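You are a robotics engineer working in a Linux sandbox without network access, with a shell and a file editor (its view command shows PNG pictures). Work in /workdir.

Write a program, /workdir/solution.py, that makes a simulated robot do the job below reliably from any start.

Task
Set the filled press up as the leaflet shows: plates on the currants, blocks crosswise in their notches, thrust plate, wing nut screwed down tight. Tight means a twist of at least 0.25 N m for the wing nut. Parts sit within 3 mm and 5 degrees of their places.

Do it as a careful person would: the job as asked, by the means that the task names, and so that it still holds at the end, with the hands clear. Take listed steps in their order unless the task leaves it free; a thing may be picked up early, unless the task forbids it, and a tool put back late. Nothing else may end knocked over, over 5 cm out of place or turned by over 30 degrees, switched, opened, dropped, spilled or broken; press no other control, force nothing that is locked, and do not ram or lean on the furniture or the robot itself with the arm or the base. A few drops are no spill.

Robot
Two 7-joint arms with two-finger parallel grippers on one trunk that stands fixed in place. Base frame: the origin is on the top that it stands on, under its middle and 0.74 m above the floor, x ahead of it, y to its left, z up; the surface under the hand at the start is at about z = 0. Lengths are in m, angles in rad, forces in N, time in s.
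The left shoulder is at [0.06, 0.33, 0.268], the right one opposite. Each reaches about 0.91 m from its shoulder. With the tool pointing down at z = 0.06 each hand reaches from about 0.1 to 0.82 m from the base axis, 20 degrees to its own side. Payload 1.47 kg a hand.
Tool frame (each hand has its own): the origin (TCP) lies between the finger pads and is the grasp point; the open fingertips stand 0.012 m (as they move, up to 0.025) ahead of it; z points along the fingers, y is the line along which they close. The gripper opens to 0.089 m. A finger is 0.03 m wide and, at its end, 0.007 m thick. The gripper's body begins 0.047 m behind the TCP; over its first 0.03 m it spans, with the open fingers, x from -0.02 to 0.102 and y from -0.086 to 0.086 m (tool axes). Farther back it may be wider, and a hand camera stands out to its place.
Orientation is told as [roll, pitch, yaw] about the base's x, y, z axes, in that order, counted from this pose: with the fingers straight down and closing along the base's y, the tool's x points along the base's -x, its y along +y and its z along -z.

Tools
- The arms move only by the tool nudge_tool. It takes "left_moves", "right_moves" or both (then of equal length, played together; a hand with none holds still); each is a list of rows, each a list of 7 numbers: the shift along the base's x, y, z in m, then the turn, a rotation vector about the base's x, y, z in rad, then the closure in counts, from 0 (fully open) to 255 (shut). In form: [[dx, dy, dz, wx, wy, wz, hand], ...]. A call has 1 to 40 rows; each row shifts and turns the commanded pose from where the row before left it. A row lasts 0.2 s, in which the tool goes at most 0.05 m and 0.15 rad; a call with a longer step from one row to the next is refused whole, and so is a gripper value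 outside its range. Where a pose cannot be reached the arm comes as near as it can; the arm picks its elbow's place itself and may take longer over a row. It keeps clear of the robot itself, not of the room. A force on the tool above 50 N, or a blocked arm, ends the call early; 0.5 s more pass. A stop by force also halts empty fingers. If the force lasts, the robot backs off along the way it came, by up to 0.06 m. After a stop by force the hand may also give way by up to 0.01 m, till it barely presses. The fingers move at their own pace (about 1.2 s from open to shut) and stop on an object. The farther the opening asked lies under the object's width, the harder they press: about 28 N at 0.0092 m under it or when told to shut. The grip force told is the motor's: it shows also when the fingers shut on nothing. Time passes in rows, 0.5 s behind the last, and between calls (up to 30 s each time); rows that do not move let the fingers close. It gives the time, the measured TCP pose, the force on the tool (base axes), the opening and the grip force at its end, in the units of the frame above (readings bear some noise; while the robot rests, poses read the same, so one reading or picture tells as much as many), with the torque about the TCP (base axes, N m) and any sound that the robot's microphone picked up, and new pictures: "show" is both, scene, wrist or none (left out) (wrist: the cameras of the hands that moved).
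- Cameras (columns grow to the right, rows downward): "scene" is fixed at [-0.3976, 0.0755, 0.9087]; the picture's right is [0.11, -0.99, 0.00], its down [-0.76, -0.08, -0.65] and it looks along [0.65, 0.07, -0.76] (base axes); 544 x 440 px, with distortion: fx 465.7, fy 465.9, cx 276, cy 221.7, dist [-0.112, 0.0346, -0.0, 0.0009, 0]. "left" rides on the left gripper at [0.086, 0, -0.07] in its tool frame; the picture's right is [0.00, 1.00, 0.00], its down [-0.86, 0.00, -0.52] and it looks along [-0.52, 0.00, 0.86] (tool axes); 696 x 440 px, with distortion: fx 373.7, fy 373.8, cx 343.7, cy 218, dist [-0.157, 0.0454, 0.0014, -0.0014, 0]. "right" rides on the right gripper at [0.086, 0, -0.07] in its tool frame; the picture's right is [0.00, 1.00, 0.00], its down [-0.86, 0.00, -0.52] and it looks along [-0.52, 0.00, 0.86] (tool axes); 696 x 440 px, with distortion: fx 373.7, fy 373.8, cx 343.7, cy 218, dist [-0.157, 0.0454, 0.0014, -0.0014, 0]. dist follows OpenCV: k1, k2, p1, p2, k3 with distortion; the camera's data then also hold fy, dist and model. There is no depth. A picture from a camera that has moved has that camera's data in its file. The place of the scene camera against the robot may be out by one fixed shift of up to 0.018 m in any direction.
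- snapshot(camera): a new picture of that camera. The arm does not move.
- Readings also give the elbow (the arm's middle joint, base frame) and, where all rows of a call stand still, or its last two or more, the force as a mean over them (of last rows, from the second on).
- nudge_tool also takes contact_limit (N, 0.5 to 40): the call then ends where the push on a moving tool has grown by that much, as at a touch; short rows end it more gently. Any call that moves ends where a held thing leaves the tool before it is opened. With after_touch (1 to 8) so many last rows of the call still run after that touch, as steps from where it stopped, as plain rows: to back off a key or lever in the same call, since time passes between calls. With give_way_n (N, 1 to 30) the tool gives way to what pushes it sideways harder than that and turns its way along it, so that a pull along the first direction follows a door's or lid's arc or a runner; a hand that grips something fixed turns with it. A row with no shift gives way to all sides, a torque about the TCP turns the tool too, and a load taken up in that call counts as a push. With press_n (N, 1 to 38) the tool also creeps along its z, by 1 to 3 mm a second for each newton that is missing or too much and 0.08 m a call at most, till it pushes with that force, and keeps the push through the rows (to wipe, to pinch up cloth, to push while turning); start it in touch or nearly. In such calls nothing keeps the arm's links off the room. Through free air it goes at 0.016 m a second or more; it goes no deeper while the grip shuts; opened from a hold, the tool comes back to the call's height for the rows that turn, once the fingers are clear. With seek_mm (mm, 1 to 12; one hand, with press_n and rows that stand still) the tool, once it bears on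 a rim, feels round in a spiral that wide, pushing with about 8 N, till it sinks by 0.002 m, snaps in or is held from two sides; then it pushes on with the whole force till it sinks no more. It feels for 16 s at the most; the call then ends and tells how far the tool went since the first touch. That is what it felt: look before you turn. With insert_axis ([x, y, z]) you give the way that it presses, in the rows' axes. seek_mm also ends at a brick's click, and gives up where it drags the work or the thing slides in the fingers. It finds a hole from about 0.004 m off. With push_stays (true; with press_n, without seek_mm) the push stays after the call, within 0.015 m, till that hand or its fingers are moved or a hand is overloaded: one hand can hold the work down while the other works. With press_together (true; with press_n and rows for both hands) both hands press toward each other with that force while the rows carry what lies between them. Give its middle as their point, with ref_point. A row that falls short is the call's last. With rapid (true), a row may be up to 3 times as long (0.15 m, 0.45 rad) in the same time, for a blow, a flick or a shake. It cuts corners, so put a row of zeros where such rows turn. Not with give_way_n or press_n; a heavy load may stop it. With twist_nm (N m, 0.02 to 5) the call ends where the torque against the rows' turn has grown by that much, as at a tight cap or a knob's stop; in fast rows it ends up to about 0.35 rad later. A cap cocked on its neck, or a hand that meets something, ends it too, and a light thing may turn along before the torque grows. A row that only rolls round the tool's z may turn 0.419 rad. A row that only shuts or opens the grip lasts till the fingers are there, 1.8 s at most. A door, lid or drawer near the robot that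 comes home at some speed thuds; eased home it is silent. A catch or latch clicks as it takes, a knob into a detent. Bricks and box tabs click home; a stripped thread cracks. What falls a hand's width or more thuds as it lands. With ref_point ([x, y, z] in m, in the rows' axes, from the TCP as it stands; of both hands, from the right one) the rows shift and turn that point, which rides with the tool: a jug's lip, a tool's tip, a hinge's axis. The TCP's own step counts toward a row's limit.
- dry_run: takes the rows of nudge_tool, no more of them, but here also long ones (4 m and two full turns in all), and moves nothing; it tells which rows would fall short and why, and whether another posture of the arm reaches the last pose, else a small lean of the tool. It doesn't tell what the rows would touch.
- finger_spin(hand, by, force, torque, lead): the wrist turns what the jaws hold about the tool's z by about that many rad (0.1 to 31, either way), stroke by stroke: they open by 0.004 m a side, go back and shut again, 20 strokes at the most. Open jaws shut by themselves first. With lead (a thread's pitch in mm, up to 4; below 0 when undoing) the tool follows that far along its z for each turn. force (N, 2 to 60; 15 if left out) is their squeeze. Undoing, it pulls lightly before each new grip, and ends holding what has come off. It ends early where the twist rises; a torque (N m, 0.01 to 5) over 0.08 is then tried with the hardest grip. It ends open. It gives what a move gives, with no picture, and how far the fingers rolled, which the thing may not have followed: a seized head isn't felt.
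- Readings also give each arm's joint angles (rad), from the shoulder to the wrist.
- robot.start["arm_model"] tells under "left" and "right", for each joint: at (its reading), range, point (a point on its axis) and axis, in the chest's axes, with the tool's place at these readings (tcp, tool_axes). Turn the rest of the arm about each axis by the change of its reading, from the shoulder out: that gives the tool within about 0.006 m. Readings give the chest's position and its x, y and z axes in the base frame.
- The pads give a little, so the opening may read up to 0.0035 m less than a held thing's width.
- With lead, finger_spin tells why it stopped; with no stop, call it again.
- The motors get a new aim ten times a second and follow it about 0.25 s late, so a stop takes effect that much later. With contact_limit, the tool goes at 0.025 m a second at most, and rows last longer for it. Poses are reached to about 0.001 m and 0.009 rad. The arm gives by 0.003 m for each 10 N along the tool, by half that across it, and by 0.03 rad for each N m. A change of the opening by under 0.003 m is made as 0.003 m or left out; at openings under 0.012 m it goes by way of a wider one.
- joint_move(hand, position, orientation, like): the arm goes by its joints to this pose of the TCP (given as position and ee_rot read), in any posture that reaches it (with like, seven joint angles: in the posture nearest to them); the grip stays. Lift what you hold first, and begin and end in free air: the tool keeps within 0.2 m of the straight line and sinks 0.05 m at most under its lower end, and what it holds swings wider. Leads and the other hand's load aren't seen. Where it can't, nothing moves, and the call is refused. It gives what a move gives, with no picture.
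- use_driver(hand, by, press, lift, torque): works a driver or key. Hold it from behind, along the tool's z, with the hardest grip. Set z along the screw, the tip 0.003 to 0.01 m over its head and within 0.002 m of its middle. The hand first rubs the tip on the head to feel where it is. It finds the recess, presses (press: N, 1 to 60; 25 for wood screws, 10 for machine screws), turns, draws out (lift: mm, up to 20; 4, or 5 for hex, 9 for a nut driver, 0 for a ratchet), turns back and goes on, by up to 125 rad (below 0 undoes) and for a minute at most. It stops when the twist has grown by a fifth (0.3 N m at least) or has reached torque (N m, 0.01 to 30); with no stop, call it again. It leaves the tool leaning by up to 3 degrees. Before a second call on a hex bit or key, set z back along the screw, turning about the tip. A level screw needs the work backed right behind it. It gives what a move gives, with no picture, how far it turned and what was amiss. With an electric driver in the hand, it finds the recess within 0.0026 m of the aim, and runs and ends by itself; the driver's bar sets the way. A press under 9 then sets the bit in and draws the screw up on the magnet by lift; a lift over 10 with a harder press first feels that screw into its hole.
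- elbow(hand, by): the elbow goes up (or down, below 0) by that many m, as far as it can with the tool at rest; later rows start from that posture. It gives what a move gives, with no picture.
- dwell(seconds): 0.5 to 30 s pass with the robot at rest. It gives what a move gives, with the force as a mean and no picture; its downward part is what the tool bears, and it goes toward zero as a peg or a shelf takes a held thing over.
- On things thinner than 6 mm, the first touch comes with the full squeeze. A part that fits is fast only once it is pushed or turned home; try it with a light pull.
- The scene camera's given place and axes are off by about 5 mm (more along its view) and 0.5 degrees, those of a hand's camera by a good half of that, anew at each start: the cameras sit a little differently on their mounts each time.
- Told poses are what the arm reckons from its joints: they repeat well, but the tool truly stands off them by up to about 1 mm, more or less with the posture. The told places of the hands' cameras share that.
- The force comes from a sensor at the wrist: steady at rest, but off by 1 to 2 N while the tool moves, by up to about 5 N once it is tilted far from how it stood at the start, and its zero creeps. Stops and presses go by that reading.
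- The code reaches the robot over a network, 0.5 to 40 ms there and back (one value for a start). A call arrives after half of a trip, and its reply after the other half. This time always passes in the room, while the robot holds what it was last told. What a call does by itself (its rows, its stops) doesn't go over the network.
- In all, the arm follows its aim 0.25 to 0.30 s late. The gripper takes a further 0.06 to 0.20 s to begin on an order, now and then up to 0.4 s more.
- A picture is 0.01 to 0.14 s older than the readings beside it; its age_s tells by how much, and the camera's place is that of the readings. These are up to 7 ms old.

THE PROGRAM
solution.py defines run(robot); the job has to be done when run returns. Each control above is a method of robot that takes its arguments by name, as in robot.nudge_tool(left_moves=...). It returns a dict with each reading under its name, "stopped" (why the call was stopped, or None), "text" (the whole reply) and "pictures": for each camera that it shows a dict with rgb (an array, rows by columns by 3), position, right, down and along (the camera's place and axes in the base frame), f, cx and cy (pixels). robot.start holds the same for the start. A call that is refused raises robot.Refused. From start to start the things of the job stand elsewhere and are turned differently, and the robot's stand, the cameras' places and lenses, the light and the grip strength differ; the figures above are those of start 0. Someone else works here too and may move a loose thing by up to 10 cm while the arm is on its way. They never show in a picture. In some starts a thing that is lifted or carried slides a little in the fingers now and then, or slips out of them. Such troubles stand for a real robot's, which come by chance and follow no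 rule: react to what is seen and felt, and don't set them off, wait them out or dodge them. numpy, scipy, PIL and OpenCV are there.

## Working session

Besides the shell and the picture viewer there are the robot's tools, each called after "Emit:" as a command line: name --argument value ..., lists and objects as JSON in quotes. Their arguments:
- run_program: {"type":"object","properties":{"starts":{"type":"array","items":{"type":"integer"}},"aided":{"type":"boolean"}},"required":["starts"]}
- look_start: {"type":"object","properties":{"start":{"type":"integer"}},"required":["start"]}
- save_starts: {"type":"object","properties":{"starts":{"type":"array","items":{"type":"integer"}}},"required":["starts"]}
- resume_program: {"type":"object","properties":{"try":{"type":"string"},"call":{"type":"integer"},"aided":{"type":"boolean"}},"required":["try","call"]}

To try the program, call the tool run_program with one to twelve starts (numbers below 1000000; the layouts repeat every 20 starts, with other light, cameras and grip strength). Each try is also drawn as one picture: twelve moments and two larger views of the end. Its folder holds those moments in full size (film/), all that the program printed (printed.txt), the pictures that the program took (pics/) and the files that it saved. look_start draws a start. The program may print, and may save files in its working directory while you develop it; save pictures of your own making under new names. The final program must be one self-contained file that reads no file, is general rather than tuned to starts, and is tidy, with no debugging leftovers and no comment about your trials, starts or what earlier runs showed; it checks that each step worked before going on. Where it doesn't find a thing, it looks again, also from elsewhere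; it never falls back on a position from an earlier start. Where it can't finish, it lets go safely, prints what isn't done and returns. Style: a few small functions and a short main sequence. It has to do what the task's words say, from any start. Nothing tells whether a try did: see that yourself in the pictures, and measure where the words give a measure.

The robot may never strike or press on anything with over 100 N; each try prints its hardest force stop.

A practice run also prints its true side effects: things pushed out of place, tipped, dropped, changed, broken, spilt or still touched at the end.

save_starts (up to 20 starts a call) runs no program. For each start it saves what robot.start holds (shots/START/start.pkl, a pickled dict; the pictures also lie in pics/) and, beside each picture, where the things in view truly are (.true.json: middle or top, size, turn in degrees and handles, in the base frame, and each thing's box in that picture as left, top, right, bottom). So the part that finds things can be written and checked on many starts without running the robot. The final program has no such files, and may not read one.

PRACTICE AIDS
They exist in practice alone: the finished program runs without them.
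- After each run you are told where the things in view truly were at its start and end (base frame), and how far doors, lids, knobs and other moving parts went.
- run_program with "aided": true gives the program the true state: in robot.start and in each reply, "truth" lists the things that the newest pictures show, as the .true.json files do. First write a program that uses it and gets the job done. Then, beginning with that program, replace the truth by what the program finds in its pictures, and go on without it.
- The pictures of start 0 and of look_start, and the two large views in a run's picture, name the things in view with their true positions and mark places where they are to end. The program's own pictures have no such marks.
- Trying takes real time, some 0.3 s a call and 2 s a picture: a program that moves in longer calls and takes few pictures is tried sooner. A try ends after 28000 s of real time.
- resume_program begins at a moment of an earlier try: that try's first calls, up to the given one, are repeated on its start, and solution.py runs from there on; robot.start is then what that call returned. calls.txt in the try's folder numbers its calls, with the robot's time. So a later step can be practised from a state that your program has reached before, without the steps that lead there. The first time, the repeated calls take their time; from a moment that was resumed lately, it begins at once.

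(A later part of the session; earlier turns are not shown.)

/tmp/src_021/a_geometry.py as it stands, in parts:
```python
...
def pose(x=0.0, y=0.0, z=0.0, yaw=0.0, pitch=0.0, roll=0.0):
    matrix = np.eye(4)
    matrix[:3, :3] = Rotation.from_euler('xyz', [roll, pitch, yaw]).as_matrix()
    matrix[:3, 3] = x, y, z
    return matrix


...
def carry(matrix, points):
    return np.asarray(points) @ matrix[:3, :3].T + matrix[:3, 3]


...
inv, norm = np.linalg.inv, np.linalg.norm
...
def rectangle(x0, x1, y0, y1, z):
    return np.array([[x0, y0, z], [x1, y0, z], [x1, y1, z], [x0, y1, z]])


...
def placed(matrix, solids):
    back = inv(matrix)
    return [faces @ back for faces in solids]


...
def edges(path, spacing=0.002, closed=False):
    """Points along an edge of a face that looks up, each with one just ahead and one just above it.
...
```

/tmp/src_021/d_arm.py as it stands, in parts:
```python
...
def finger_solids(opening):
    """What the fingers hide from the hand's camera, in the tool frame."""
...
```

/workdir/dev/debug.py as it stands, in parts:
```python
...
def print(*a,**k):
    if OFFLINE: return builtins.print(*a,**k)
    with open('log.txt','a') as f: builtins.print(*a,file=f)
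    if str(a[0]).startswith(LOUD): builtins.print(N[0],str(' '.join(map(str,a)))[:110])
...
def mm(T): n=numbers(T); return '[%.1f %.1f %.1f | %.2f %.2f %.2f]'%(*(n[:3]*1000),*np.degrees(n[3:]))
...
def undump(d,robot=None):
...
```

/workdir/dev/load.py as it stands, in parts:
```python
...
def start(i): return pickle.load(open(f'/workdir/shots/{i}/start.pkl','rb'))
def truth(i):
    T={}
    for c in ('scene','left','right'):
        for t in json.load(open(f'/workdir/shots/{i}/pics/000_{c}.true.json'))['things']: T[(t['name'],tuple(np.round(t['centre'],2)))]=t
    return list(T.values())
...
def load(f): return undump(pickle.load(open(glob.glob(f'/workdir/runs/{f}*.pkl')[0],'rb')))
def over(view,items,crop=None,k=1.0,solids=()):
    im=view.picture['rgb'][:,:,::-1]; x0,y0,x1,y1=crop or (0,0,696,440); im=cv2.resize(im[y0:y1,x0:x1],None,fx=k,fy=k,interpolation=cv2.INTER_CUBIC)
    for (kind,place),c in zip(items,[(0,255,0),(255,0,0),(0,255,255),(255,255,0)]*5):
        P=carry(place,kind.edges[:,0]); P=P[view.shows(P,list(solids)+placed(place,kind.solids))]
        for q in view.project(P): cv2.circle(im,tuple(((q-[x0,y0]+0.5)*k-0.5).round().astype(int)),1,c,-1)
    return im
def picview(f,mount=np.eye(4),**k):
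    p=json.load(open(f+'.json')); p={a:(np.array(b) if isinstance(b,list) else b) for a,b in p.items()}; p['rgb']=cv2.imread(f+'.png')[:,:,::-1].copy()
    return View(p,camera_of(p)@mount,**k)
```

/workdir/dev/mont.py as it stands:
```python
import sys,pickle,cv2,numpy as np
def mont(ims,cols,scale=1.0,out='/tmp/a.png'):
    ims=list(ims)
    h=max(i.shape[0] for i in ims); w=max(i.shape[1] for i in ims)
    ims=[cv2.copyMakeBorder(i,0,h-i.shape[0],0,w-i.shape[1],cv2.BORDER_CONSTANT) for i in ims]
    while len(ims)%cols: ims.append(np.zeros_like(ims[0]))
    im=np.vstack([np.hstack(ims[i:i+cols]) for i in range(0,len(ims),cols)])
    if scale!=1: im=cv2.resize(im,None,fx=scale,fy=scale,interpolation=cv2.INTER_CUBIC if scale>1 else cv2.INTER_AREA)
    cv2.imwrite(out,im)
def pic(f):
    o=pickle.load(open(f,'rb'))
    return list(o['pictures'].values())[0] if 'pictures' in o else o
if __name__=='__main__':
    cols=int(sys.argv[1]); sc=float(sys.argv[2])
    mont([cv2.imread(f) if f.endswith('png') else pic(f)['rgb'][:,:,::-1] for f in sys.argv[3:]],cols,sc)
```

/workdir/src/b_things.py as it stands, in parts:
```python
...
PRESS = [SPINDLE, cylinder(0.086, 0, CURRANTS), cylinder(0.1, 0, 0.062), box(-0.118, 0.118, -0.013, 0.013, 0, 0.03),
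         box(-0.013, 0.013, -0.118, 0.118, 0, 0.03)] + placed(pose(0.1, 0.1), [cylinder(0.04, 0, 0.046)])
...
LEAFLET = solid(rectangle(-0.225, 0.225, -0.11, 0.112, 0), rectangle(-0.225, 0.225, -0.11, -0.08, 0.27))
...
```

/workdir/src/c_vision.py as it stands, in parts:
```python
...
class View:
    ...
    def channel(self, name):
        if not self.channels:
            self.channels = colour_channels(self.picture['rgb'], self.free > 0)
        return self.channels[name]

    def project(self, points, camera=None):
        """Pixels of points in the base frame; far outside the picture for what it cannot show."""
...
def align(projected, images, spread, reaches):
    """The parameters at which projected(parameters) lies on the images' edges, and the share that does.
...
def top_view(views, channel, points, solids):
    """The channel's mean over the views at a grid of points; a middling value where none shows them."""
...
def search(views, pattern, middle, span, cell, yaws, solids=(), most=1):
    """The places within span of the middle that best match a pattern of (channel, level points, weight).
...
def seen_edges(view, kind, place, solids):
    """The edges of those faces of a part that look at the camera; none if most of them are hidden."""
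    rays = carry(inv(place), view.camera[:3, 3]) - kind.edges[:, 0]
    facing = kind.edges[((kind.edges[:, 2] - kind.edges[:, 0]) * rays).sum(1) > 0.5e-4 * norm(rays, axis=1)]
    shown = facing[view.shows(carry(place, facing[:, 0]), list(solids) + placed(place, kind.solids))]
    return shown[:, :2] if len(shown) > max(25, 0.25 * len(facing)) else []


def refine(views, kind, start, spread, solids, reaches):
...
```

```bash
cd /workdir; cat src/h_task.py; cat dev/debug.py dev/load.py dev/build.py dev/resume.py dev/inject.py dev/edit.py
```

```text
# ---------------------------------------------------------------- the job

STROKE, PLAY = np.pi, 0.6       # how far one stroke turns the nut, and how far the fingers turn before they meet its wings
TWIST = 0.55                    # N m, with some to spare


def attempt(bench, step, *arguments):
    """Repeats a step until it reports success, putting right what went wrong in between."""
    for _ in range(24):
        try:
            for arm in bench.arms:
                if arm.held:
                    put_aside(bench, arm)
            for part in [part for part in bench.loose if not part.sure]:
                examine(bench, part)
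            if step(bench, *arguments):
                return
        except (Trouble, bench.robot.Refused) as trouble:
            print(f'Trying again: {trouble}.')
            dump(bench, 'trouble')  # DEBUG
    raise Impasse('the step keeps failing')


def take(bench, kind):
    """Gets a part of this kind into the main hand; tells whether it has, or has only had to prepare for it."""
    if not any(part.kind is kind for part in bench.loose):
        look_around(bench, kind)
    parts = list(filter(bench.on_press, bench.loose)) or [part for part in bench.loose if part.kind is kind]
    choices = [(option.cost, part) for part in parts if part.kind is kind
               for option in ways_to(bench, bench.main, part, kind.holds)[:1]]
    print('TAKE', kind.name, N, len(parts), len(choices))  # DEBUG
    if choices:
        grasp(bench, bench.main, min(choices, key=lambda choice: choice[0])[1], kind.holds)
    else:
        bring_near(bench, parts)
    return bool(choices)


def lower_onto(bench, slots, turns=(0,)):
    """Brings the held part over one of the slots and lowers it till it touches; the tool keeps room for the turns."""
    arm, part = bench.main, bench.main.held
    above = 0.018 if part.kind.colour == 'wood' else SPINDLE_TOP + 0.008 - slots[0][2, 3]
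    aside = 0.012 * (part.kind is PLATE)        # clear of the spindle until the plate's cut-out is lined up with it
    ways = [(slot, [slot @ pose(0, 2 * aside, above + 0.018) @ inv(part.place)]
             + [slot @ pose(yaw=turn) @ inv(part.place) for turn in turns]) for slot in slots]
    slot = arm.travel(arm.options(ways, bench.room))
    measure_held(arm, placed(bench.press, [SPINDLE]))
    arm.glide(slot @ pose(0, aside, above) @ inv(part.place), 0.01)
    view = measure_held(arm, placed(bench.press, [SPINDLE]))
    if not part.sure:
        raise Trouble(f'the {part.kind.name} cannot be made out in the fingers')
    seen = drift(bench, view, placed(arm.tool(), part.solids())) @ slot
    for _ in range(2):
        arm.glide(seen @ pose(z=above) @ inv(part.place), 0.004, contact_limit=4)
    touched = arm.move([0, 0, -above - 0.008], 0.001, contact_limit=3)
    print('  down', touched, mm(inv(seen) @ arm.tool() @ part.place), arm.reading('wrist_force'), arm.reading('torque'), N)  # DEBUG
    return slot


def fill(bench, kind, slots):
    """Puts one more part into a slot; tells whether all slots were already filled."""
    for part in [part for part in bench.loose if part.kind is kind and any(map(part.sits_in, slots))]:
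        bench.loose.remove(part)
        bench.stack.append(part)
    empty = [slot for slot in slots if not any(part.sits_in(slot) for part in bench.stack if part.kind is kind)]
    if empty and take(bench, kind):
        lower_onto(bench, [slot @ turn for slot in empty for turn in kind.turns])
        let_go(bench, bench.main)
    return not empty


def turn_nut(bench, angle, step, **how):
    """Turns the hand clockwise about the spindle; tells whether it was stopped."""
    arm, count = bench.main, int(abs(angle) / step) + 1
    return arm.rows([[0, 0, 0, 0, 0, -angle / count]] * count, **how)


def start_nut(bench, slot):
    """Sets the held nut on the spindle, turns it in, and tries with a light pull that the thread has taken it."""
    arm = bench.main
    lower_onto(bench, [slot @ pose(yaw=yaw) for yaw in all_round(24)], np.linspace(0, -STROKE - PLAY, 4))
    axis = ((arm.tool() @ arm.held.place) - arm.tool())[:3, 3] * [1, 1, 0]
    jammed = turn_nut(bench, STROKE, 0.135, press_n=4, ref_point=axis.tolist(), twist_nm=0.15)
    print('  turned in', jammed, mm(inv(bench.press) @ arm.tool() @ arm.held.place), arm.reading('torque'), N)  # DEBUG
    if jammed:
        turn_nut(bench, -STROKE, 0.135, ref_point=axis.tolist())
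    before = arm.tool()
    caught = arm.move([0, 0, 0.006], 0.0005, contact_limit=7) or arm.tool()[2, 3] < before[2, 3] + 0.002
    print('  caught', caught, mm(inv(bench.press) @ arm.tool() @ arm.held.place), arm.reading('wrist_force'), N)  # DEBUG
    if not caught and not arm.move([0, 0, 0.03], 0.002, contact_limit=5):
        raise Trouble('the thread did not take the wing nut')
    arm.glide(before, 0.002)
    let_go(bench, arm)


def see_nut(bench, nut):
    """Finds the nut on the spindle, however far it has been turned."""
    view, spindle = bench.main.look(), placed(bench.press, [SPINDLE])
    starts = [bench.press @ pose(z=z, yaw=yaw) for yaw in all_round(20, 2) for z in SPINDLE_TOP - np.array([0.006, 0.016])]
    start = max((refine([view], NUT, start, ANYHOW[0], spindle, (9, 5, 3, 2)) for start in starts), key=lambda fitted: fitted[1])[0]
    nut.place, share = fit([view], NUT, start, ANYHOW, spindle)
    print('  nut', mm(inv(bench.press) @ nut.place), '%.2f' % share, N)  # DEBUG
    dump(bench, 'nut')  # DEBUG
    nut.sure = share > 0.5 and nut.sits_in(starts[0])
    if not nut.sure:
        raise Trouble('the wing nut is not to be seen on the spindle')
    return numbers(nut.place)


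def screw_down(bench, nut, seat):
    """Drives the nut's wings round with the open fingers, stroke by stroke, until it is tight on its seat."""
    arm, over = bench.main, [0, 0, 0.05]
    yaw = see_nut(bench, nut)[3] - 0.36
    tools = [pose(*bench.press[:2, 3], seat + 0.029, yaw + half) @ DOWN for half in (0, np.pi)]
    arm.fingers(0.056)
    tool = arm.travel(arm.options([(tool, [shifted(tool, over)] + [tool @ pose(yaw=turn) for turn in np.linspace(0, STROKE + PLAY, 4)])
                                   for tool in tools], bench.room))
    for _ in range(20):
        arm.glide(shifted(tool, over))
        if arm.glide(tool, 0.005, contact_limit=5):
            arm.back_off(0.08)
            raise Trouble('the fingers came down on the wing nut')
        if turn_nut(bench, STROKE + PLAY, 0.145, twist_nm=0.25):
            break
        turn_nut(bench, -PLAY, 0.31)
        arm.move(over)
        turn_nut(bench, -STROKE, 0.4)
    slack = arm.reading('torque')[2]
    for _ in range(24):
        arm.rows([[0, 0, 0, 0, 0, -0.025]] * 2 + [np.zeros(6)] * 2)
        twist = arm.reading('torque')[2]
        if twist > TWIST:
            break
    print('  twist', slack, twist, _, N)  # DEBUG
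    turn_nut(bench, -0.4, 0.1)
    arm.back_off(0.08)
    return abs(see_nut(bench, nut)[2] - seat) < 0.003 and twist > TWIST


def fasten(bench, seat):
    """Starts the nut on the spindle or, once it is there, screws it down; tells whether it is tight."""
    slot = bench.press @ pose(z=SPINDLE_TOP - 0.004)
    for part in bench.loose:
        if part.kind is NUT and part.sits_in(slot):
            return screw_down(bench, part, seat)
    if take(bench, NUT):
        start_nut(bench, slot)
    return False


def build(bench):
    """Does the steps of the job in their order, and yields after each."""
    def pair(level, yaw):
        return [bench.press @ pose(z=level, yaw=yaw + half) @ pose(y=NOTCH) for half in (0, np.pi)]

    yield attempt(bench, fill, PLATE, pair(CURRANTS, 0))
    level = np.mean([part.place[2, 3] for part in bench.stack]) + PLATE.height
    for layer in (1, 2, 3):
        yield attempt(bench, fill, BLOCK, pair(level - LAP, layer * np.pi / 2))
        level += BLOCK.height - LAP
    yield attempt(bench, fill, THRUST, [bench.press @ pose(z=level)])
    yield attempt(bench, fasten, level + THRUST.height)


def withdraw(bench):
    """Sets down what the hands still hold, and takes them away from the work."""
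    for arm in bench.arms:
        with contextlib.suppress(Trouble, Impasse, bench.robot.Refused):
            if arm.held:
                put_aside(bench, arm)
            arm.park()


def run(robot):
    bench = Bench(robot)
    to_do = ['the plates', 'the first layer of blocks', 'the second layer', 'the third layer', 'the thrust plate', 'the wing nut']
    try:
        survey(bench)
        for _ in build(bench):
            to_do.pop(0)
        print('The press is set up and the wing nut is tight.')
    except (Impasse, Trouble, robot.Refused) as trouble:
        print(f'Not done: {", ".join(to_do)}; {trouble}.')
    withdraw(bench)
import pickle,builtins,time as _time,os as _os
np.set_printoptions(precision=4,suppress=True,linewidth=200)
LOUD=('Trying','Not done','The press','SLIP','BRING')
OFFLINE=_os.path.exists('/workdir/dev/load.py') and 'mont' in globals()
def print(*a,**k):
    if OFFLINE: return builtins.print(*a,**k)
    with open('log.txt','a') as f: builtins.print(*a,file=f)
    if str(a[0]).startswith(LOUD): builtins.print(N[0],str(' '.join(map(str,a)))[:110])
_call=Bench.call; N=[0]; LIMIT=[10**9 if OFFLINE else 800]
def _c(self,control,**a):
    N[0]+=1
    if N[0]>LIMIT[0]: raise Impasse('too many calls')
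    try: return _call(self,control,**a)
    except self.robot.Refused as e: print('   REFUSED',control,str(e)[:200]); raise
    finally:
        st=self.state.get('stopped')
        if st and 'changed by as much' not in str(st): print('   call',N[0],control,'stopped:',str(st)[:150])
        t=[l for l in self.state.get('text','').split('\n') if ('heard' in l or 'sound' in l)]
        if t and not OFFLINE: print('   call',N[0],t)
Bench.call=_c
def mm(T): n=numbers(T); return '[%.1f %.1f %.1f | %.2f %.2f %.2f]'%(*(n[:3]*1000),*np.degrees(n[3:]))
def _p(p): return p and (KINDS.index(p.kind),p.place,p.sure)
def _u(t): return t and Part(KINDS[t[0]],t[1],t[2])
def dump(bench,name=None,views=()):
    if OFFLINE: return
    views=[views] if isinstance(views,View) else views
    d=dict(press=bench.press,room=bench.room,on_table=bench.on_table,loose=list(map(_p,bench.loose)),stack=list(map(_p,bench.stack)),main=bench.arms.index(bench.main),
      arms=[(a.closure,_p(a.held),a.held_width,(a.parked,a.rest),a.lens,vars(a.linkage)) for a in bench.arms],state=bench.state,n=N[0],
      views=[(v.picture,v.camera,v.blind,v.free) for v in views])
    pickle.dump(d,open(f'{N[0]:04d}_{name}.pkl','wb'))
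def undump(d,robot=None):
    b=Bench.__new__(Bench); b.robot=robot; b.state=robot.start if robot else d['state']; b.press,b.room,b.on_table=d['press'],d['room'],d['on_table']
    b.loose=list(map(_u,d['loose'])); b.stack=list(map(_u,d['stack'])); b.arms=[]; b.blocked=[]
    for h,(c,held,w,pk,l,v) in zip(('left','right'),d['arms']):
        a=Arm.__new__(Arm); a.trail=[]; a.bench,a.hand,a.closure,a.held,a.held_width,(a.parked,a.rest),a.lens=b,h,c,_u(held),w,pk,l; a.linkage=Linkage.__new__(Linkage); vars(a.linkage).update(v); b.arms.append(a)
    b.main=b.arms[d['main']]; N[0]=d['n']; b.views=[]
    for pic_,cam,blind,free in d.get('views') or []:
        v=View(pic_,cam,blind); v.free=free; b.views.append(v)
    return b
import glob,sys,pickle,json,time
sys.path.insert(0,'/workdir/dev')
for _f in sorted(glob.glob('/workdir/src/*.py')): exec(compile(open(_f).read(),_f,'exec'))
from mont import mont,pic
np.set_printoptions(precision=4,suppress=True,linewidth=200)
def start(i): return pickle.load(open(f'/workdir/shots/{i}/start.pkl','rb'))
def truth(i):
    T={}
    for c in ('scene','left','right'):
        for t in json.load(open(f'/workdir/shots/{i}/pics/000_{c}.true.json'))['things']: T[(t['name'],tuple(np.round(t['centre'],2)))]=t
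    return list(T.values())
def startviews(s):
    B={}
    for h in ('left','right'):
        c,r=Linkage(s,h).balls(np.array([s[h+'_joint angles']]),hand_balls(0.089)); B[h]=np.c_[c[0],r]
    V=[View(s['pictures']['scene'],camera_of(s['pictures']['scene']),balls=np.vstack(list(B.values())))]
    for h,o in (('left','right'),('right','left')):
        V.append(View(s['pictures'][h],camera_of(s['pictures'][h]),blind=placed(pose(*s[h+'_position'],*s[h+'_ee_rot'][::-1])@DOWN,finger_solids(0.089)),balls=np.vstack([B[h][:12],B[o]])))
    return V
def shade(V):
    im=V.picture['rgb'][:,:,::-1].copy(); h,w=im.shape[:2]; p=V.picture
    uv=np.stack(np.meshgrid(np.arange(w),np.arange(h)),-1).reshape(-1,1,2).astype(float)
    n=cv2.undistortPoints(uv,np.array([[p['f'],0,p['cx']],[0,p['fy'],p['cy']],[0,0,1]]),p['dist']).reshape(-1,2)
    m=~V.shows(carry(V.camera,np.c_[n,np.ones(len(n))]*0.3)).reshape(h,w)
    im[m,1]=np.minimum(255,im[m,1].astype(int)+50); return im
exec(open('/workdir/dev/debug.py').read())
def load(f): return undump(pickle.load(open(glob.glob(f'/workdir/runs/{f}*.pkl')[0],'rb')))
def over(view,items,crop=None,k=1.0,solids=()):
    im=view.picture['rgb'][:,:,::-1]; x0,y0,x1,y1=crop or (0,0,696,440); im=cv2.resize(im[y0:y1,x0:x1],None,fx=k,fy=k,interpolation=cv2.INTER_CUBIC)
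    for (kind,place),c in zip(items,[(0,255,0),(255,0,0),(0,255,255),(255,255,0)]*5):
        P=carry(place,kind.edges[:,0]); P=P[view.shows(P,list(solids)+placed(place,kind.solids))]
        for q in view.project(P): cv2.circle(im,tuple(((q-[x0,y0]+0.5)*k-0.5).round().astype(int)),1,c,-1)
    return im
def picview(f,mount=np.eye(4),**k):
    p=json.load(open(f+'.json')); p={a:(np.array(b) if isinstance(b,list) else b) for a,b in p.items()}; p['rgb']=cv2.imread(f+'.png')[:,:,::-1].copy()
    return View(p,camera_of(p)@mount,**k)
"""build.py [--final] [extra.py]: joins src/ into solution.py"""
import glob,sys,re
final='--final' in sys.argv
text=''.join(open(f).read() for f in sorted(glob.glob('/workdir/src/*.py')))
if final: text=''.join(l for l in text.splitlines(True) if not l.rstrip().endswith('# DEBUG'))
else:
    text+='\n\n'+open('/workdir/dev/debug.py').read()
    for f in sys.argv[1:]: text+='\n\n'+open(f).read()
compile(text,'solution.py','exec'); open('/workdir/solution.py','w').write(text); print(len(text.splitlines()),'lines')
"""resume.py DUMPGLOB extra.py: builds solution.py with a dump embedded as BLOB (pictures dropped)"""
import sys,glob,pickle,subprocess
d=pickle.load(open(glob.glob(f'/workdir/runs/{sys.argv[1]}*.pkl')[0],'rb')); d['state']=None; d['views']=None
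open('/tmp/blob.py','w').write('BLOB=%r\n'%pickle.dumps(d))
subprocess.run(['python3','/workdir/dev/build.py','/tmp/blob.py']+sys.argv[2:]); print('call',d['n'])
import random,zlib
LIMIT=[620]; PENDING=[]
def let_fall(bench,lo,hi,z,roll=0):
    arm=bench.main; a=random.uniform(0,6.28); r=random.uniform(lo,hi); builtins.print(N[0],'DROP',arm.held.kind.name,round(r,2),z,roll)
    if roll: spots=[p for p,c in sorted(free_places(bench,arm.held.kind),key=lambda t:t[1])[:12]]; ways=[(None,[shifted(p,[0,0,z+up])@pose(yaw=y,pitch=roll)@inv(arm.held.place)]) for p in spots for y in all_round(6) for up in (0,0.03,0.06)]
    else: ways=[(None,[bench.press@pose(r*np.cos(a+d),r*np.sin(a+d),z+up,yaw)@inv(arm.held.place)]) for yaw in [random.uniform(0,6.28) for _ in range(6)] for d in (0,1,2) for up in (0,0.02)]
    arm.travel(arm.options(ways,bench.obstacles()))
    held,arm.held=arm.held,None; arm.fingers(min(0.089,arm.held_width+0.02)); arm.back_off(0.04); arm.held=held; arm.fingers(0)
_lower=lower_onto
def lower_onto(bench,*a):
    if PENDING: let_fall(bench,*PENDING.pop())
    return _lower(bench,*a)
def regain(bench,kind):
    if not take(bench,kind): return False
    if PENDING: let_fall(bench,*PENDING.pop())
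    builtins.print(N[0],'REGAINED',kind.name); put_aside(bench,bench.main); return True
def run(robot):
    seed=zlib.crc32(np.array(robot.start['pictures']['scene']['rgb']).tobytes()); random.seed(seed)
    bench=Bench(robot); survey(bench)
    pair=lambda level,yaw:[bench.press @ pose(z=level, yaw=yaw + half) @ pose(y=NOTCH) for half in (0, np.pi)]
    P=pair(CURRANTS,0); level=CURRANTS+0.032
    jobs=[((0.13,0.17,0.17),(fill,PLATE,P[:1])),((0.03,0.08,0.16),(fill,PLATE,P)),((0.1,0.16,0.24),(regain,NUT)),((0,0,0.08,1.9),(regain,THRUST)),
          (None,(fill,BLOCK,pair(level-LAP,np.pi/2)[:1])),((0.03,0.06,level+0.03),(fill,BLOCK,pair(level-LAP,np.pi/2)))]
    if seed%2: jobs=jobs[2:4]+jobs[:2]+jobs[4:]
    try:
        for drop,job in jobs:
            PENDING[:]=[drop] if drop else []; n=N[0]
            try: attempt(bench,*job); builtins.print(N[0],'ok',job[1].name)
            except Impasse as e:
                builtins.print(N[0],'FAILED',job[1].name,e)
                if N[0]>LIMIT[0] or job[0] is fill: break
                bench.loose=[p for p in bench.loose if p.kind is not job[1] or p.sure]
    finally: LIMIT[0]+=20; withdraw(bench)
def edit(p,*pairs):
    p='/workdir/src/'+p; s=open(p).read()
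    for a,b in pairs:
        if isinstance(a,tuple): a=s[s.index(a[0]):s.index(a[1],s.index(a[0]))]
        assert s.count(a)==1,(p,a,s.count(a)); s=s.replace(a,b)
    compile(s,p,'exec'); open(p,'w').write(s)
```

```bash
cd /workdir; ls runs | tail -20; cat > /tmp/l1.py <<'E'
exec(open('/workdir/dev/load.py').read())
import re
for f in sorted(glob.glob('/workdir/runs/022*/*_survey.pkl')):
    b=undump(pickle.load(open(f,'rb'))); s=int(re.search(r'start(\d+)',f).group(1))
    L=b.room[3]
    # recover pose
    from scipy.optimize import least_squares
    r=min((least_squares(lambda v:(placed(pose(v[0],v[1],0,v[2]),[LEAFLET])[0]-L).ravel(),[0.5,0,y]) for y in (0,2,4)),key=lambda r:r.cost)
    t=[t for t in truth(s%20) if 'leaf' in t['name']]
    print(s,r.x[:2],np.degrees(r.x[2])%360,[(x['centre'],x.get('size'),x.get('turn')) for x in t][:1])
print(t[0])
E
python3 /tmp/l1.py
```

```text
020_start6
020_start7
020_start8
020_start9
021_start14
021_start15
021_start16
021_start17
021_start18
021_start19
021_start22
021_start24
022_start100
022_start102
022_start105
022_start107
022_start109
022_start111
022_start113
022_start118
100 [0.716 0.192] 36.0 []
102 [0.804 0.232] 48.0 []
105 [0.852 0.288] 35.99999999999999 []
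107 [ 0.7   -0.336] 0.0 [([0.709, -0.347, 0.133], [0.42, 0.193, 0.265], None)]
109 [0.812 0.248] 40.0 []
111 [0.7   0.144] 31.999999999999993 [([0.714, 0.142, 0.133], [0.42, 0.193, 0.265], None)]
113 [0.796 0.216] 40.0 []
118 [ 0.82  -0.288] 0.0 []Traceback (most recent call last):
  File "/tmp/l1.py", line 11, in <module>
    print(t[0])
          ~^^^
IndexError: list index out of range
```

```bash
cd /workdir; ls runs/022_start100 | head -30; ls runs/022_start100/pics | head -20; python3 - <<'E'
import sys; sys.path.insert(0,'/workdir/dev')
import cv2,glob,numpy as np
fs=sorted(glob.glob('/workdir/runs/022_start100/pics/*'))
fs=[f for f in fs if f.endswith('png')][:9]
print(fs)
ims=[cv2.resize(cv2.imread(f),(464,293)) for f in fs]
cv2.imwrite('/tmp/a.png',np.vstack([np.hstack(ims[i:i+3]) for i in (0,3,6)]))
E
```

```text
0023_survey.pkl
0027_hover.pkl
0033_held.pkl
0038_trouble.pkl
0049_examine.pkl
0058_examine.pkl
0067_examine.pkl
0076_examine.pkl
0088_examine.pkl
0091_hover.pkl
0091_trouble.pkl
0094_hover.pkl
0101_trouble.pkl
0110_examine.pkl
0119_examine.pkl
0128_examine.pkl
0137_examine.pkl
0149_examine.pkl
0158_examine.pkl
0167_examine.pkl
0180_examine.pkl
0196_examine.pkl
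0206_examine.pkl
0215_examine.pkl
0222_examine.pkl
0231_examine.pkl
0240_examine.pkl
0249_examine.pkl
0263_examine.pkl
0264_trouble.pkl
000_left.json
000_left.png
000_right.json
000_right.png
000_scene.json
000_scene.png
002_left.json
002_left.png
005_right.json
005_right.png
007_left.json
007_left.png
010_right.json
010_right.png
017_left.json
017_left.png
019_left.json
019_left.png
022_left.json
022_left.png
['/workdir/runs/022_start100/pics/000_left.png', '/workdir/runs/022_start100/pics/000_right.png', '/workdir/runs/022_start100/pics/000_scene.png', '/workdir/runs/022_start100/pics/002_left.png', '/workdir/runs/022_start100/pics/005_right.png', '/workdir/runs/022_start100/pics/007_left.png', '/workdir/runs/022_start100/pics/010_right.png', '/workdir/runs/022_start100/pics/017_left.png', '/workdir/runs/022_start100/pics/019_left.png']
```

View /tmp/a.png

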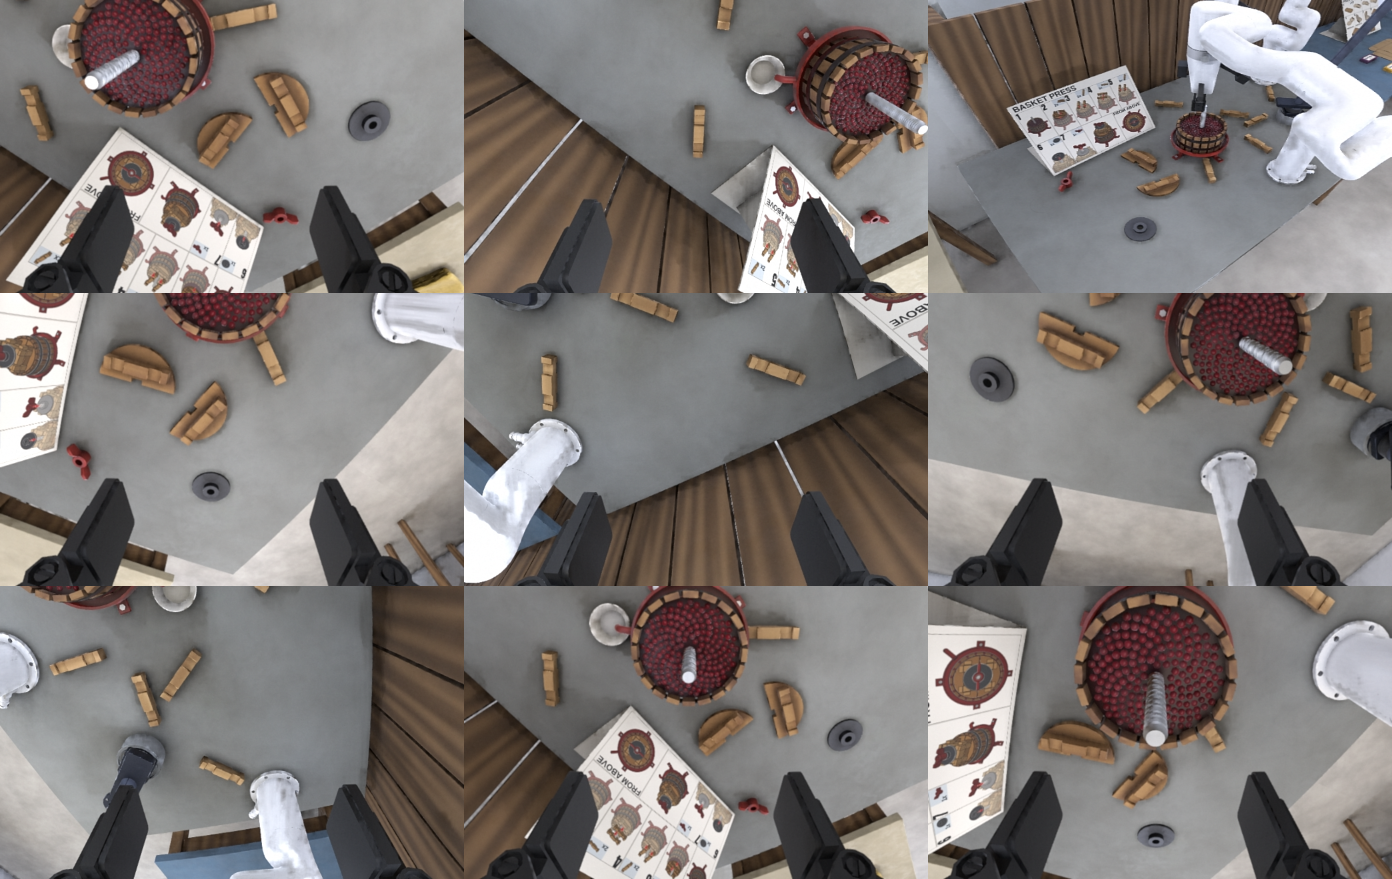

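```bash
cd /workdir; cat > /tmp/l2.py <<'E'
exec(open('/workdir/dev/load.py').read())
import re,collections
from scipy.optimize import least_squares
Shape=collections.namedtuple('Shape','colour edges solids')
def sheet(w=0.21,y0=0.0965,y1=-0.0965,h=0.265):
    return Shape('dark',carry(pose(0,y0,0,np.pi,0,np.arctan2(h,y0-y1)),edges(rectangle(-w,w,0,np.hypot(h,y0-y1),0)[::-1],0.006,True)),[])
out=[]
for f in sorted(glob.glob('/workdir/runs/02[12]*/*_survey.pkl')):
    b=undump(pickle.load(open(f,'rb'))); s=int(re.search(r'start(\d+)',f).group(1)); d=f.rsplit('/',1)[0]
    L=b.room[3]
    r=min((least_squares(lambda v:(placed(pose(v[0],v[1],0,v[2]),[LEAFLET])[0]-L).ravel(),[0.5,0,y]) for y in (0,2,4)),key=lambda r:r.cost)
    P=pose(r.x[0],r.x[1],0,r.x[2]); V=[]
    for p in sorted(glob.glob(d+'/pics/0[01]*_[lr]*.png')):
        if int(p.split('/')[-1][:3])>12: continue
        v=picview(p[:-4]); v.blind=placed(v.camera@inv(b.arms[0].lens),finger_solids(0.089)); V.append(v)
    Q,sh=refine(V,sheet(),P,(0.015,0.015,1e-6,0.05),placed(b.press,PRESS),(16,10,6,4,2.5))
    t=[t for t in truth(s%20) if 'leaf' in t['name']]
    print(s,len(V),mm(P),mm(Q),'%.2f'%sh,[(x['centre']) for x in t][:1])
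    if s in (100,105,118):
        for v in sorted(V,key=lambda v:-len(seen_edges(v,sheet(),Q,[])))[:2]: out.append(cv2.resize(over(v,[(sheet(),Q),(sheet(),P)]),None,fx=.7,fy=.7))
cv2.imwrite('/tmp/a.png',np.vstack([np.hstack(out[0::2]),np.hstack(out[1::2])]))
E
sed -i 's/P=P\[view.shows(P,list(solids)+placed(place,kind.solids))\]/P=P[view.shows(P,list(solids)+placed(place,kind.solids))]/' dev/load.py; python3 /tmp/l2.py
```

```text
14 6 [836.0 304.0 0.0 | 40.00 0.00 0.00] [855.7 303.1 -0.0 | 40.56 0.00 0.00] 0.76 []
15 6 [796.0 208.0 0.0 | 52.00 0.00 0.00] [811.1 205.3 -0.0 | 55.39 0.00 0.00] 0.56 []
16 6 [748.0 264.0 0.0 | 48.00 0.00 0.00] [763.4 265.1 -0.0 | 48.89 0.00 0.00] 0.59 []
17 6 [660.0 -304.0 0.0 | 4.00 0.00 0.00] [675.2 -321.0 -0.0 | 2.95 0.00 0.00] 0.57 []
18 6 [-188.0 160.0 0.0 | 88.00 0.00 0.00] [-188.0 160.0 0.0 | 88.00 0.00 0.00] 0.00 []
19 6 [828.0 272.0 0.0 | 36.00 0.00 0.00] [837.7 289.1 0.0 | 42.27 0.00 0.00] 0.76 []
22 6 [828.0 224.0 0.0 | 48.00 0.00 0.00] [820.4 238.1 -0.0 | 50.60 0.00 0.00] 0.57 []
24 6 [740.0 -328.0 0.0 | 8.00 0.00 0.00] [746.0 -338.1 -0.0 | 4.59 0.00 0.00] 0.64 []
100 6 [716.0 192.0 0.0 | 36.00 0.00 0.00] [724.5 194.5 -0.0 | 38.40 0.00 0.00] 0.35 []
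102 6 [804.0 232.0 0.0 | 48.00 0.00 0.00] [817.6 231.6 0.0 | 50.17 0.00 0.00] 0.46 []
105 6 [852.0 288.0 0.0 | 36.00 0.00 0.00] [866.6 286.2 0.0 | 40.82 0.00 0.00] 0.48 []
107 6 [700.0 -336.0 0.0 | -0.00 0.00 0.00] [707.5 -340.9 0.0 | -1.05 0.00 0.00] 0.32 [[0.709, -0.347, 0.133]]
109 6 [812.0 248.0 0.0 | 40.00 0.00 0.00] [835.3 245.6 0.0 | 43.34 0.00 0.00] 0.60 []
111 6 [700.0 144.0 0.0 | 32.00 0.00 0.00] [715.3 146.9 -0.0 | 33.88 0.00 0.00] 0.48 [[0.714, 0.142, 0.133]]
113 6 [796.0 216.0 0.0 | 40.00 0.00 0.00] [816.7 218.9 0.0 | 41.41 0.00 0.00] 0.49 []
118 6 [820.0 -288.0 0.0 | -0.00 0.00 0.00] [834.6 -285.9 0.0 | 3.81 0.00 0.00] 0.77 []
```

View /tmp/a.png

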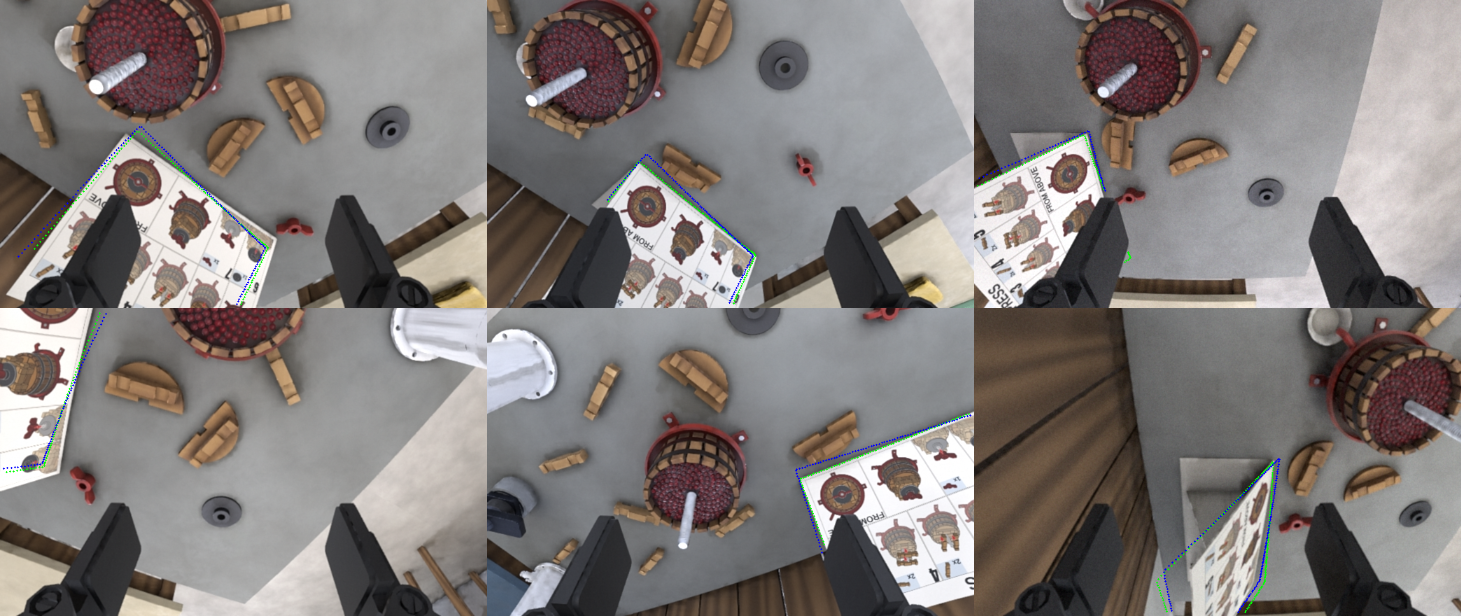

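```bash
cd /workdir; python3 - <<'E'
s=open('/tmp/l2.py').read()
s=s.replace("Shape('dark',carry(pose(0,y0,0,np.pi,0,np.arctan2(h,y0-y1)),edges(rectangle(-w,w,0,np.hypot(h,y0-y1),0)[::-1],0.006,True)),[])","Shape('paper',carry(pose(0,y0,0,np.pi,0,np.arctan2(h,y0-y1)),edges(rectangle(-w,w,0,np.hypot(h,y0-y1),0),0.006,True)),[])")
s=s.replace("V.append(v)\n","V.append(v); v.channel('paper'); v.channels['paper edge']=0.15*v.channels['paper']\n")
s=s.replace("Q,sh=refine(V,sheet(),P,(0.015,0.015,1e-6,0.05),placed(b.press,PRESS),(16,10,6,4,2.5))",
"""t0=time.time(); Q,sh=max((refine(V,sheet(),P@pose(x,0,0,yaw),(0.015,0.015,1e-6,0.05),placed(b.press,PRESS),(16,10,6,4,2.5)) for x in (0,0.02) for yaw in (-0.07,0,0.07)),key=lambda f:f[1]); t0=time.time()-t0
    sv=[(v,seen_edges(v,sheet(),Q,placed(b.press,PRESS))) for v in V]; sv=[(v,p) for v,p in sv if len(p)]
    def pr(val):
        o=[]
        for v,p in sv:
            q=p.copy(); q[...,0]*=1+val[4]/0.21; q[...,1]+=val[5]*p[...,2]/0.265; q[...,2]*=1+val[6]/0.265; o.append(v.project(carry(Q@pose(*val[:4]),q)))
        return o
    if sv: val,sh2=align(pr,[v.channel('paper edge') for v,_ in sv],(0.01,0.01,1e-6,0.05,0.01,0.02,0.02),(10,6,4,2.5)); print('     ',val*1000,'%.2f %.1fs'%(sh2,t0))""")
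open('/tmp/l2.py','w').write(s)
E
python3 /tmp/l2.py
```

```text
      [ 0.6138  0.0263  0.     -0.2333 -0.554  30.9266 17.6994] 0.83 0.1s
14 6 [836.0 304.0 0.0 | 40.00 0.00 0.00] [854.8 303.0 0.0 | 40.58 0.00 0.00] 0.84 []
      [  2.4053  -1.8844   0.     -28.5632   6.6533  38.2534  20.7002] 0.58 0.1s
15 6 [796.0 208.0 0.0 | 52.00 0.00 0.00] [807.9 204.7 0.0 | 54.71 0.00 0.00] 0.36 []
      [-5.2062  1.7598  0.     18.0436 -7.2668 35.9851 19.8515] 0.66 0.1s
16 6 [748.0 264.0 0.0 | 48.00 0.00 0.00] [762.7 262.4 0.0 | 47.79 0.00 0.00] 0.43 []
      [-11.1464   0.0283  -0.       1.229   -4.7144  24.2355  14.6007] 0.63 0.1s
17 6 [660.0 -304.0 0.0 | 4.00 0.00 0.00] [674.4 -320.4 -0.0 | 3.22 0.00 0.00] 0.44 []
18 6 [-188.0 160.0 0.0 | 88.00 0.00 0.00] [-188.0 160.0 0.0 | 83.99 0.00 0.00] 0.00 []
      [ 4.2523  0.0698  0.      1.3033  3.1713 43.5133 22.6223] 0.83 0.1s
19 6 [828.0 272.0 0.0 | 36.00 0.00 0.00] [837.0 288.6 -0.0 | 42.21 0.00 0.00] 0.87 []
      [-3.4067 -0.4246 -0.     -1.9957  0.8137 32.1067 18.1426] 0.57 0.1s
22 6 [828.0 224.0 0.0 | 48.00 0.00 0.00] [817.6 236.2 -0.0 | 50.61 0.00 0.00] 0.44 []
      [-2.3008  0.0092  0.     -1.1141  2.2988 25.5418 15.2287] 0.69 0.1s
24 6 [740.0 -328.0 0.0 | 8.00 0.00 0.00] [744.3 -337.0 0.0 | 4.69 0.00 0.00] 0.50 []
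      [ 4.212  -0.1932 -0.      2.106   4.0704 25.0835 15.4037] 0.45 0.1s
100 6 [716.0 192.0 0.0 | 36.00 0.00 0.00] [720.8 198.9 -0.0 | 46.26 0.00 0.00] 0.39 []
      [ 3.3323  2.7476  0.     16.3454  0.7978 37.4161 20.3571] 0.68 0.1s
102 6 [804.0 232.0 0.0 | 48.00 0.00 0.00] [817.6 231.9 0.0 | 50.39 0.00 0.00] 0.44 []
      [  5.8287  -1.6925   0.     -16.7501   6.2056  36.6561  20.1137] 0.55 0.1s
105 6 [852.0 288.0 0.0 | 36.00 0.00 0.00] [865.0 286.4 -0.0 | 40.86 0.00 0.00] 0.40 []
      [ -8.6132 -10.1077  -0.       9.1038   8.7003  24.0248  27.6805] 0.89 0.1s
107 6 [700.0 -336.0 0.0 | -0.00 0.00 0.00] [707.2 -310.0 -0.0 | 2.27 0.00 0.00] 0.52 [[0.709, -0.347, 0.133]]
      [ -1.2173  -3.7772  -0.     -21.4312   6.485   33.1073  18.6752] 0.54 0.1s
109 6 [812.0 248.0 0.0 | 40.00 0.00 0.00] [825.4 244.8 0.0 | 43.57 0.00 0.00] 0.37 []
      [-2.7156 -0.0534 -0.      1.1626 -1.3918 16.8266 10.7465] 0.43 0.2s
111 6 [700.0 144.0 0.0 | 32.00 0.00 0.00] [717.1 144.9 0.0 | 34.85 0.00 0.00] 0.37 [[0.714, 0.142, 0.133]]
      [ 5.6449 -0.0257  0.      0.0054  5.6833 -3.5836 -2.6886] 0.41 0.1s
113 6 [796.0 216.0 0.0 | 40.00 0.00 0.00] [813.9 218.9 0.0 | 40.60 0.00 0.00] 0.42 []
      [ -0.6522  -9.0348   0.     -68.9642   8.7284  24.308   14.6042] 0.88 0.1s
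118 6 [820.0 -288.0 0.0 | -0.00 0.00 0.00] [834.1 -285.0 0.0 | 4.08 0.00 0.00] 0.66 []
```

View /tmp/a.png

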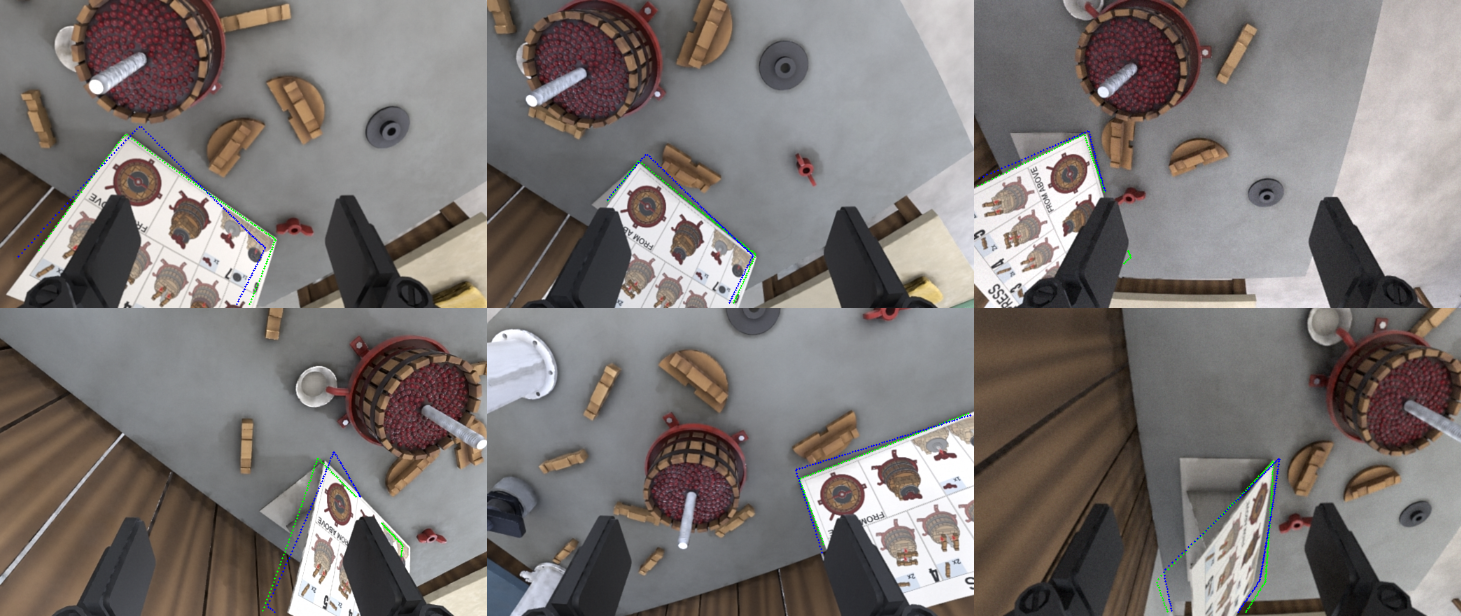

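```bash
cd /workdir; sed -i 's/y1=-0.0965/y1=-0.038/' /tmp/l2.py; cat >> /tmp/l2.py <<'E'
E
python3 - <<'E'
s=open('/tmp/l2.py').read()
s=s.replace("    if s in (100,105,118):","    ALL.append((s,P,Q,sh,V,b.press))\n    if s in (100,105,118):").replace("out=[]","out=[]; ALL=[]")
s+='''
# rectified sheet
x,t=np.meshgrid(np.linspace(0.24,-0.24,480),np.linspace(0.31,-0.03,340)); pts=np.dstack([x,0.0965-0.452*t,0.892*t]); tot=0; n=0
for s,P,Q,sh,V,press in ALL:
    if sh>0.75: tot=tot+top_view(V,'paper',carry(Q,pts),placed(press,PRESS)); n+=1
im=cv2.cvtColor(np.uint8(np.clip(tot/n*200+50,0,255)),cv2.COLOR_GRAY2BGR)
cv2.imwrite('/tmp/b.png',cv2.resize(im,None,fx=1.5,fy=1.5))
'''
open('/tmp/l2.py','w').write(s)
E
python3 /tmp/l2.py | paste - - | cut -c1-220
```

```text
      [  2.9373  -0.0038  -0.       0.1768   0.8917 -24.7302 -15.8451] 0.90 0.1s	14 6 [836.0 304.0 0.0 | 40.00 0.00 0.00] [853.7 302.0 -0.0 | 40.59 0.00 0.00] 0.81 []
      [  4.6771  -2.0173   0.     -27.7148   6.5341  -6.9091  -3.7397] 0.55 0.1s	15 6 [796.0 208.0 0.0 | 52.00 0.00 0.00] [806.6 202.9 0.0 | 54.69 0.00 0.00] 0.47 []
      [ 5.2313  0.0442  0.     -1.5817  5.2566 -8.8371 -4.8676] 0.66 0.1s	16 6 [748.0 264.0 0.0 | 48.00 0.00 0.00] [762.8 265.2 -0.0 | 48.87 0.00 0.00] 0.54 []
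      [  5.97     0.1446  -0.       2.5328   4.7501 -23.6979  -6.2313] 0.76 0.1s	17 6 [660.0 -304.0 0.0 | 4.00 0.00 0.00] [667.4 -320.6 -0.0 | 3.20 0.00 0.00] 0.40 []
18 6 [-188.0 160.0 0.0 | 88.00 0.00 0.00] [-188.0 160.0 0.0 | 83.99 0.00 0.00] 0.00 []	      [ 3.231   0.0755  0.     -1.0456  3.1455 -2.1617 -1.1178] 0.88 0.1s
19 6 [828.0 272.0 0.0 | 36.00 0.00 0.00] [837.8 289.3 -0.0 | 42.34 0.00 0.00] 0.91 []	      [  8.318   -3.8884  -0.      -3.553   -0.6047 -14.3855  -8.3675] 0.56 0.1s
22 6 [828.0 224.0 0.0 | 48.00 0.00 0.00] [810.5 229.8 -0.0 | 51.22 0.00 0.00] 0.60 []	      [  1.4028  -0.0475   0.      -0.4474  -1.4043 -11.3259  -3.7522] 0.73 0.1s
24 6 [740.0 -328.0 0.0 | 8.00 0.00 0.00] [734.2 -337.8 0.0 | 4.72 0.00 0.00] 0.71 []	      [  1.5003  -2.5032  -0.     -11.0089   1.923    6.7944   3.252 ] 0.42 0.1s
100 6 [716.0 192.0 0.0 | 36.00 0.00 0.00] [718.8 201.5 -0.0 | 46.62 0.00 0.00] 0.55 []	      [ 0.1381 -0.1023  0.     -1.9857  0.8296 -7.6945 -4.1804] 0.68 0.1s
102 6 [804.0 232.0 0.0 | 48.00 0.00 0.00] [817.5 236.2 0.0 | 51.44 0.00 0.00] 0.69 []	      [  5.5832  -2.1044   0.     -15.164    6.0786 -11.7621   3.3186] 0.60 0.1s
105 6 [852.0 288.0 0.0 | 36.00 0.00 0.00] [865.2 286.6 0.0 | 40.87 0.00 0.00] 0.50 []	107 6 [700.0 -336.0 0.0 | -0.00 0.00 0.00] [692.3 -346.1 -0.0 | 0.37 0.00 0.00] 0.43 [[0.709, -0.347, 0.133]]
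      [ 3.6557  0.2337  0.     -4.3483  3.6372 -9.2449 -0.1865] 0.57 0.1s	109 6 [812.0 248.0 0.0 | 40.00 0.00 0.00] [825.5 236.1 0.0 | 43.48 0.00 0.00] 0.43 []
      [  1.5514   1.9282   0.      16.9982  -1.3938 -21.6127 -18.8849] 0.60 0.1s	111 6 [700.0 144.0 0.0 | 32.00 0.00 0.00] [714.4 140.8 -0.0 | 33.84 0.00 0.00] 0.85 [[0.714, 0.142, 0.133]]
      [  3.6298  -0.0063   0.      -0.2634   2.3625 -18.0537  -0.6912] 0.52 0.1s	113 6 [796.0 216.0 0.0 | 40.00 0.00 0.00] [809.8 215.4 0.0 | 40.62 0.00 0.00] 0.47 []
      [  1.8724   0.1287   0.       1.1639  -1.8725 -12.8472  -7.3672] 0.98 0.0s	118 6 [820.0 -288.0 0.0 | -0.00 0.00 0.00] [819.0 -296.4 0.0 | -0.92 0.00 0.00] 0.66 []
```

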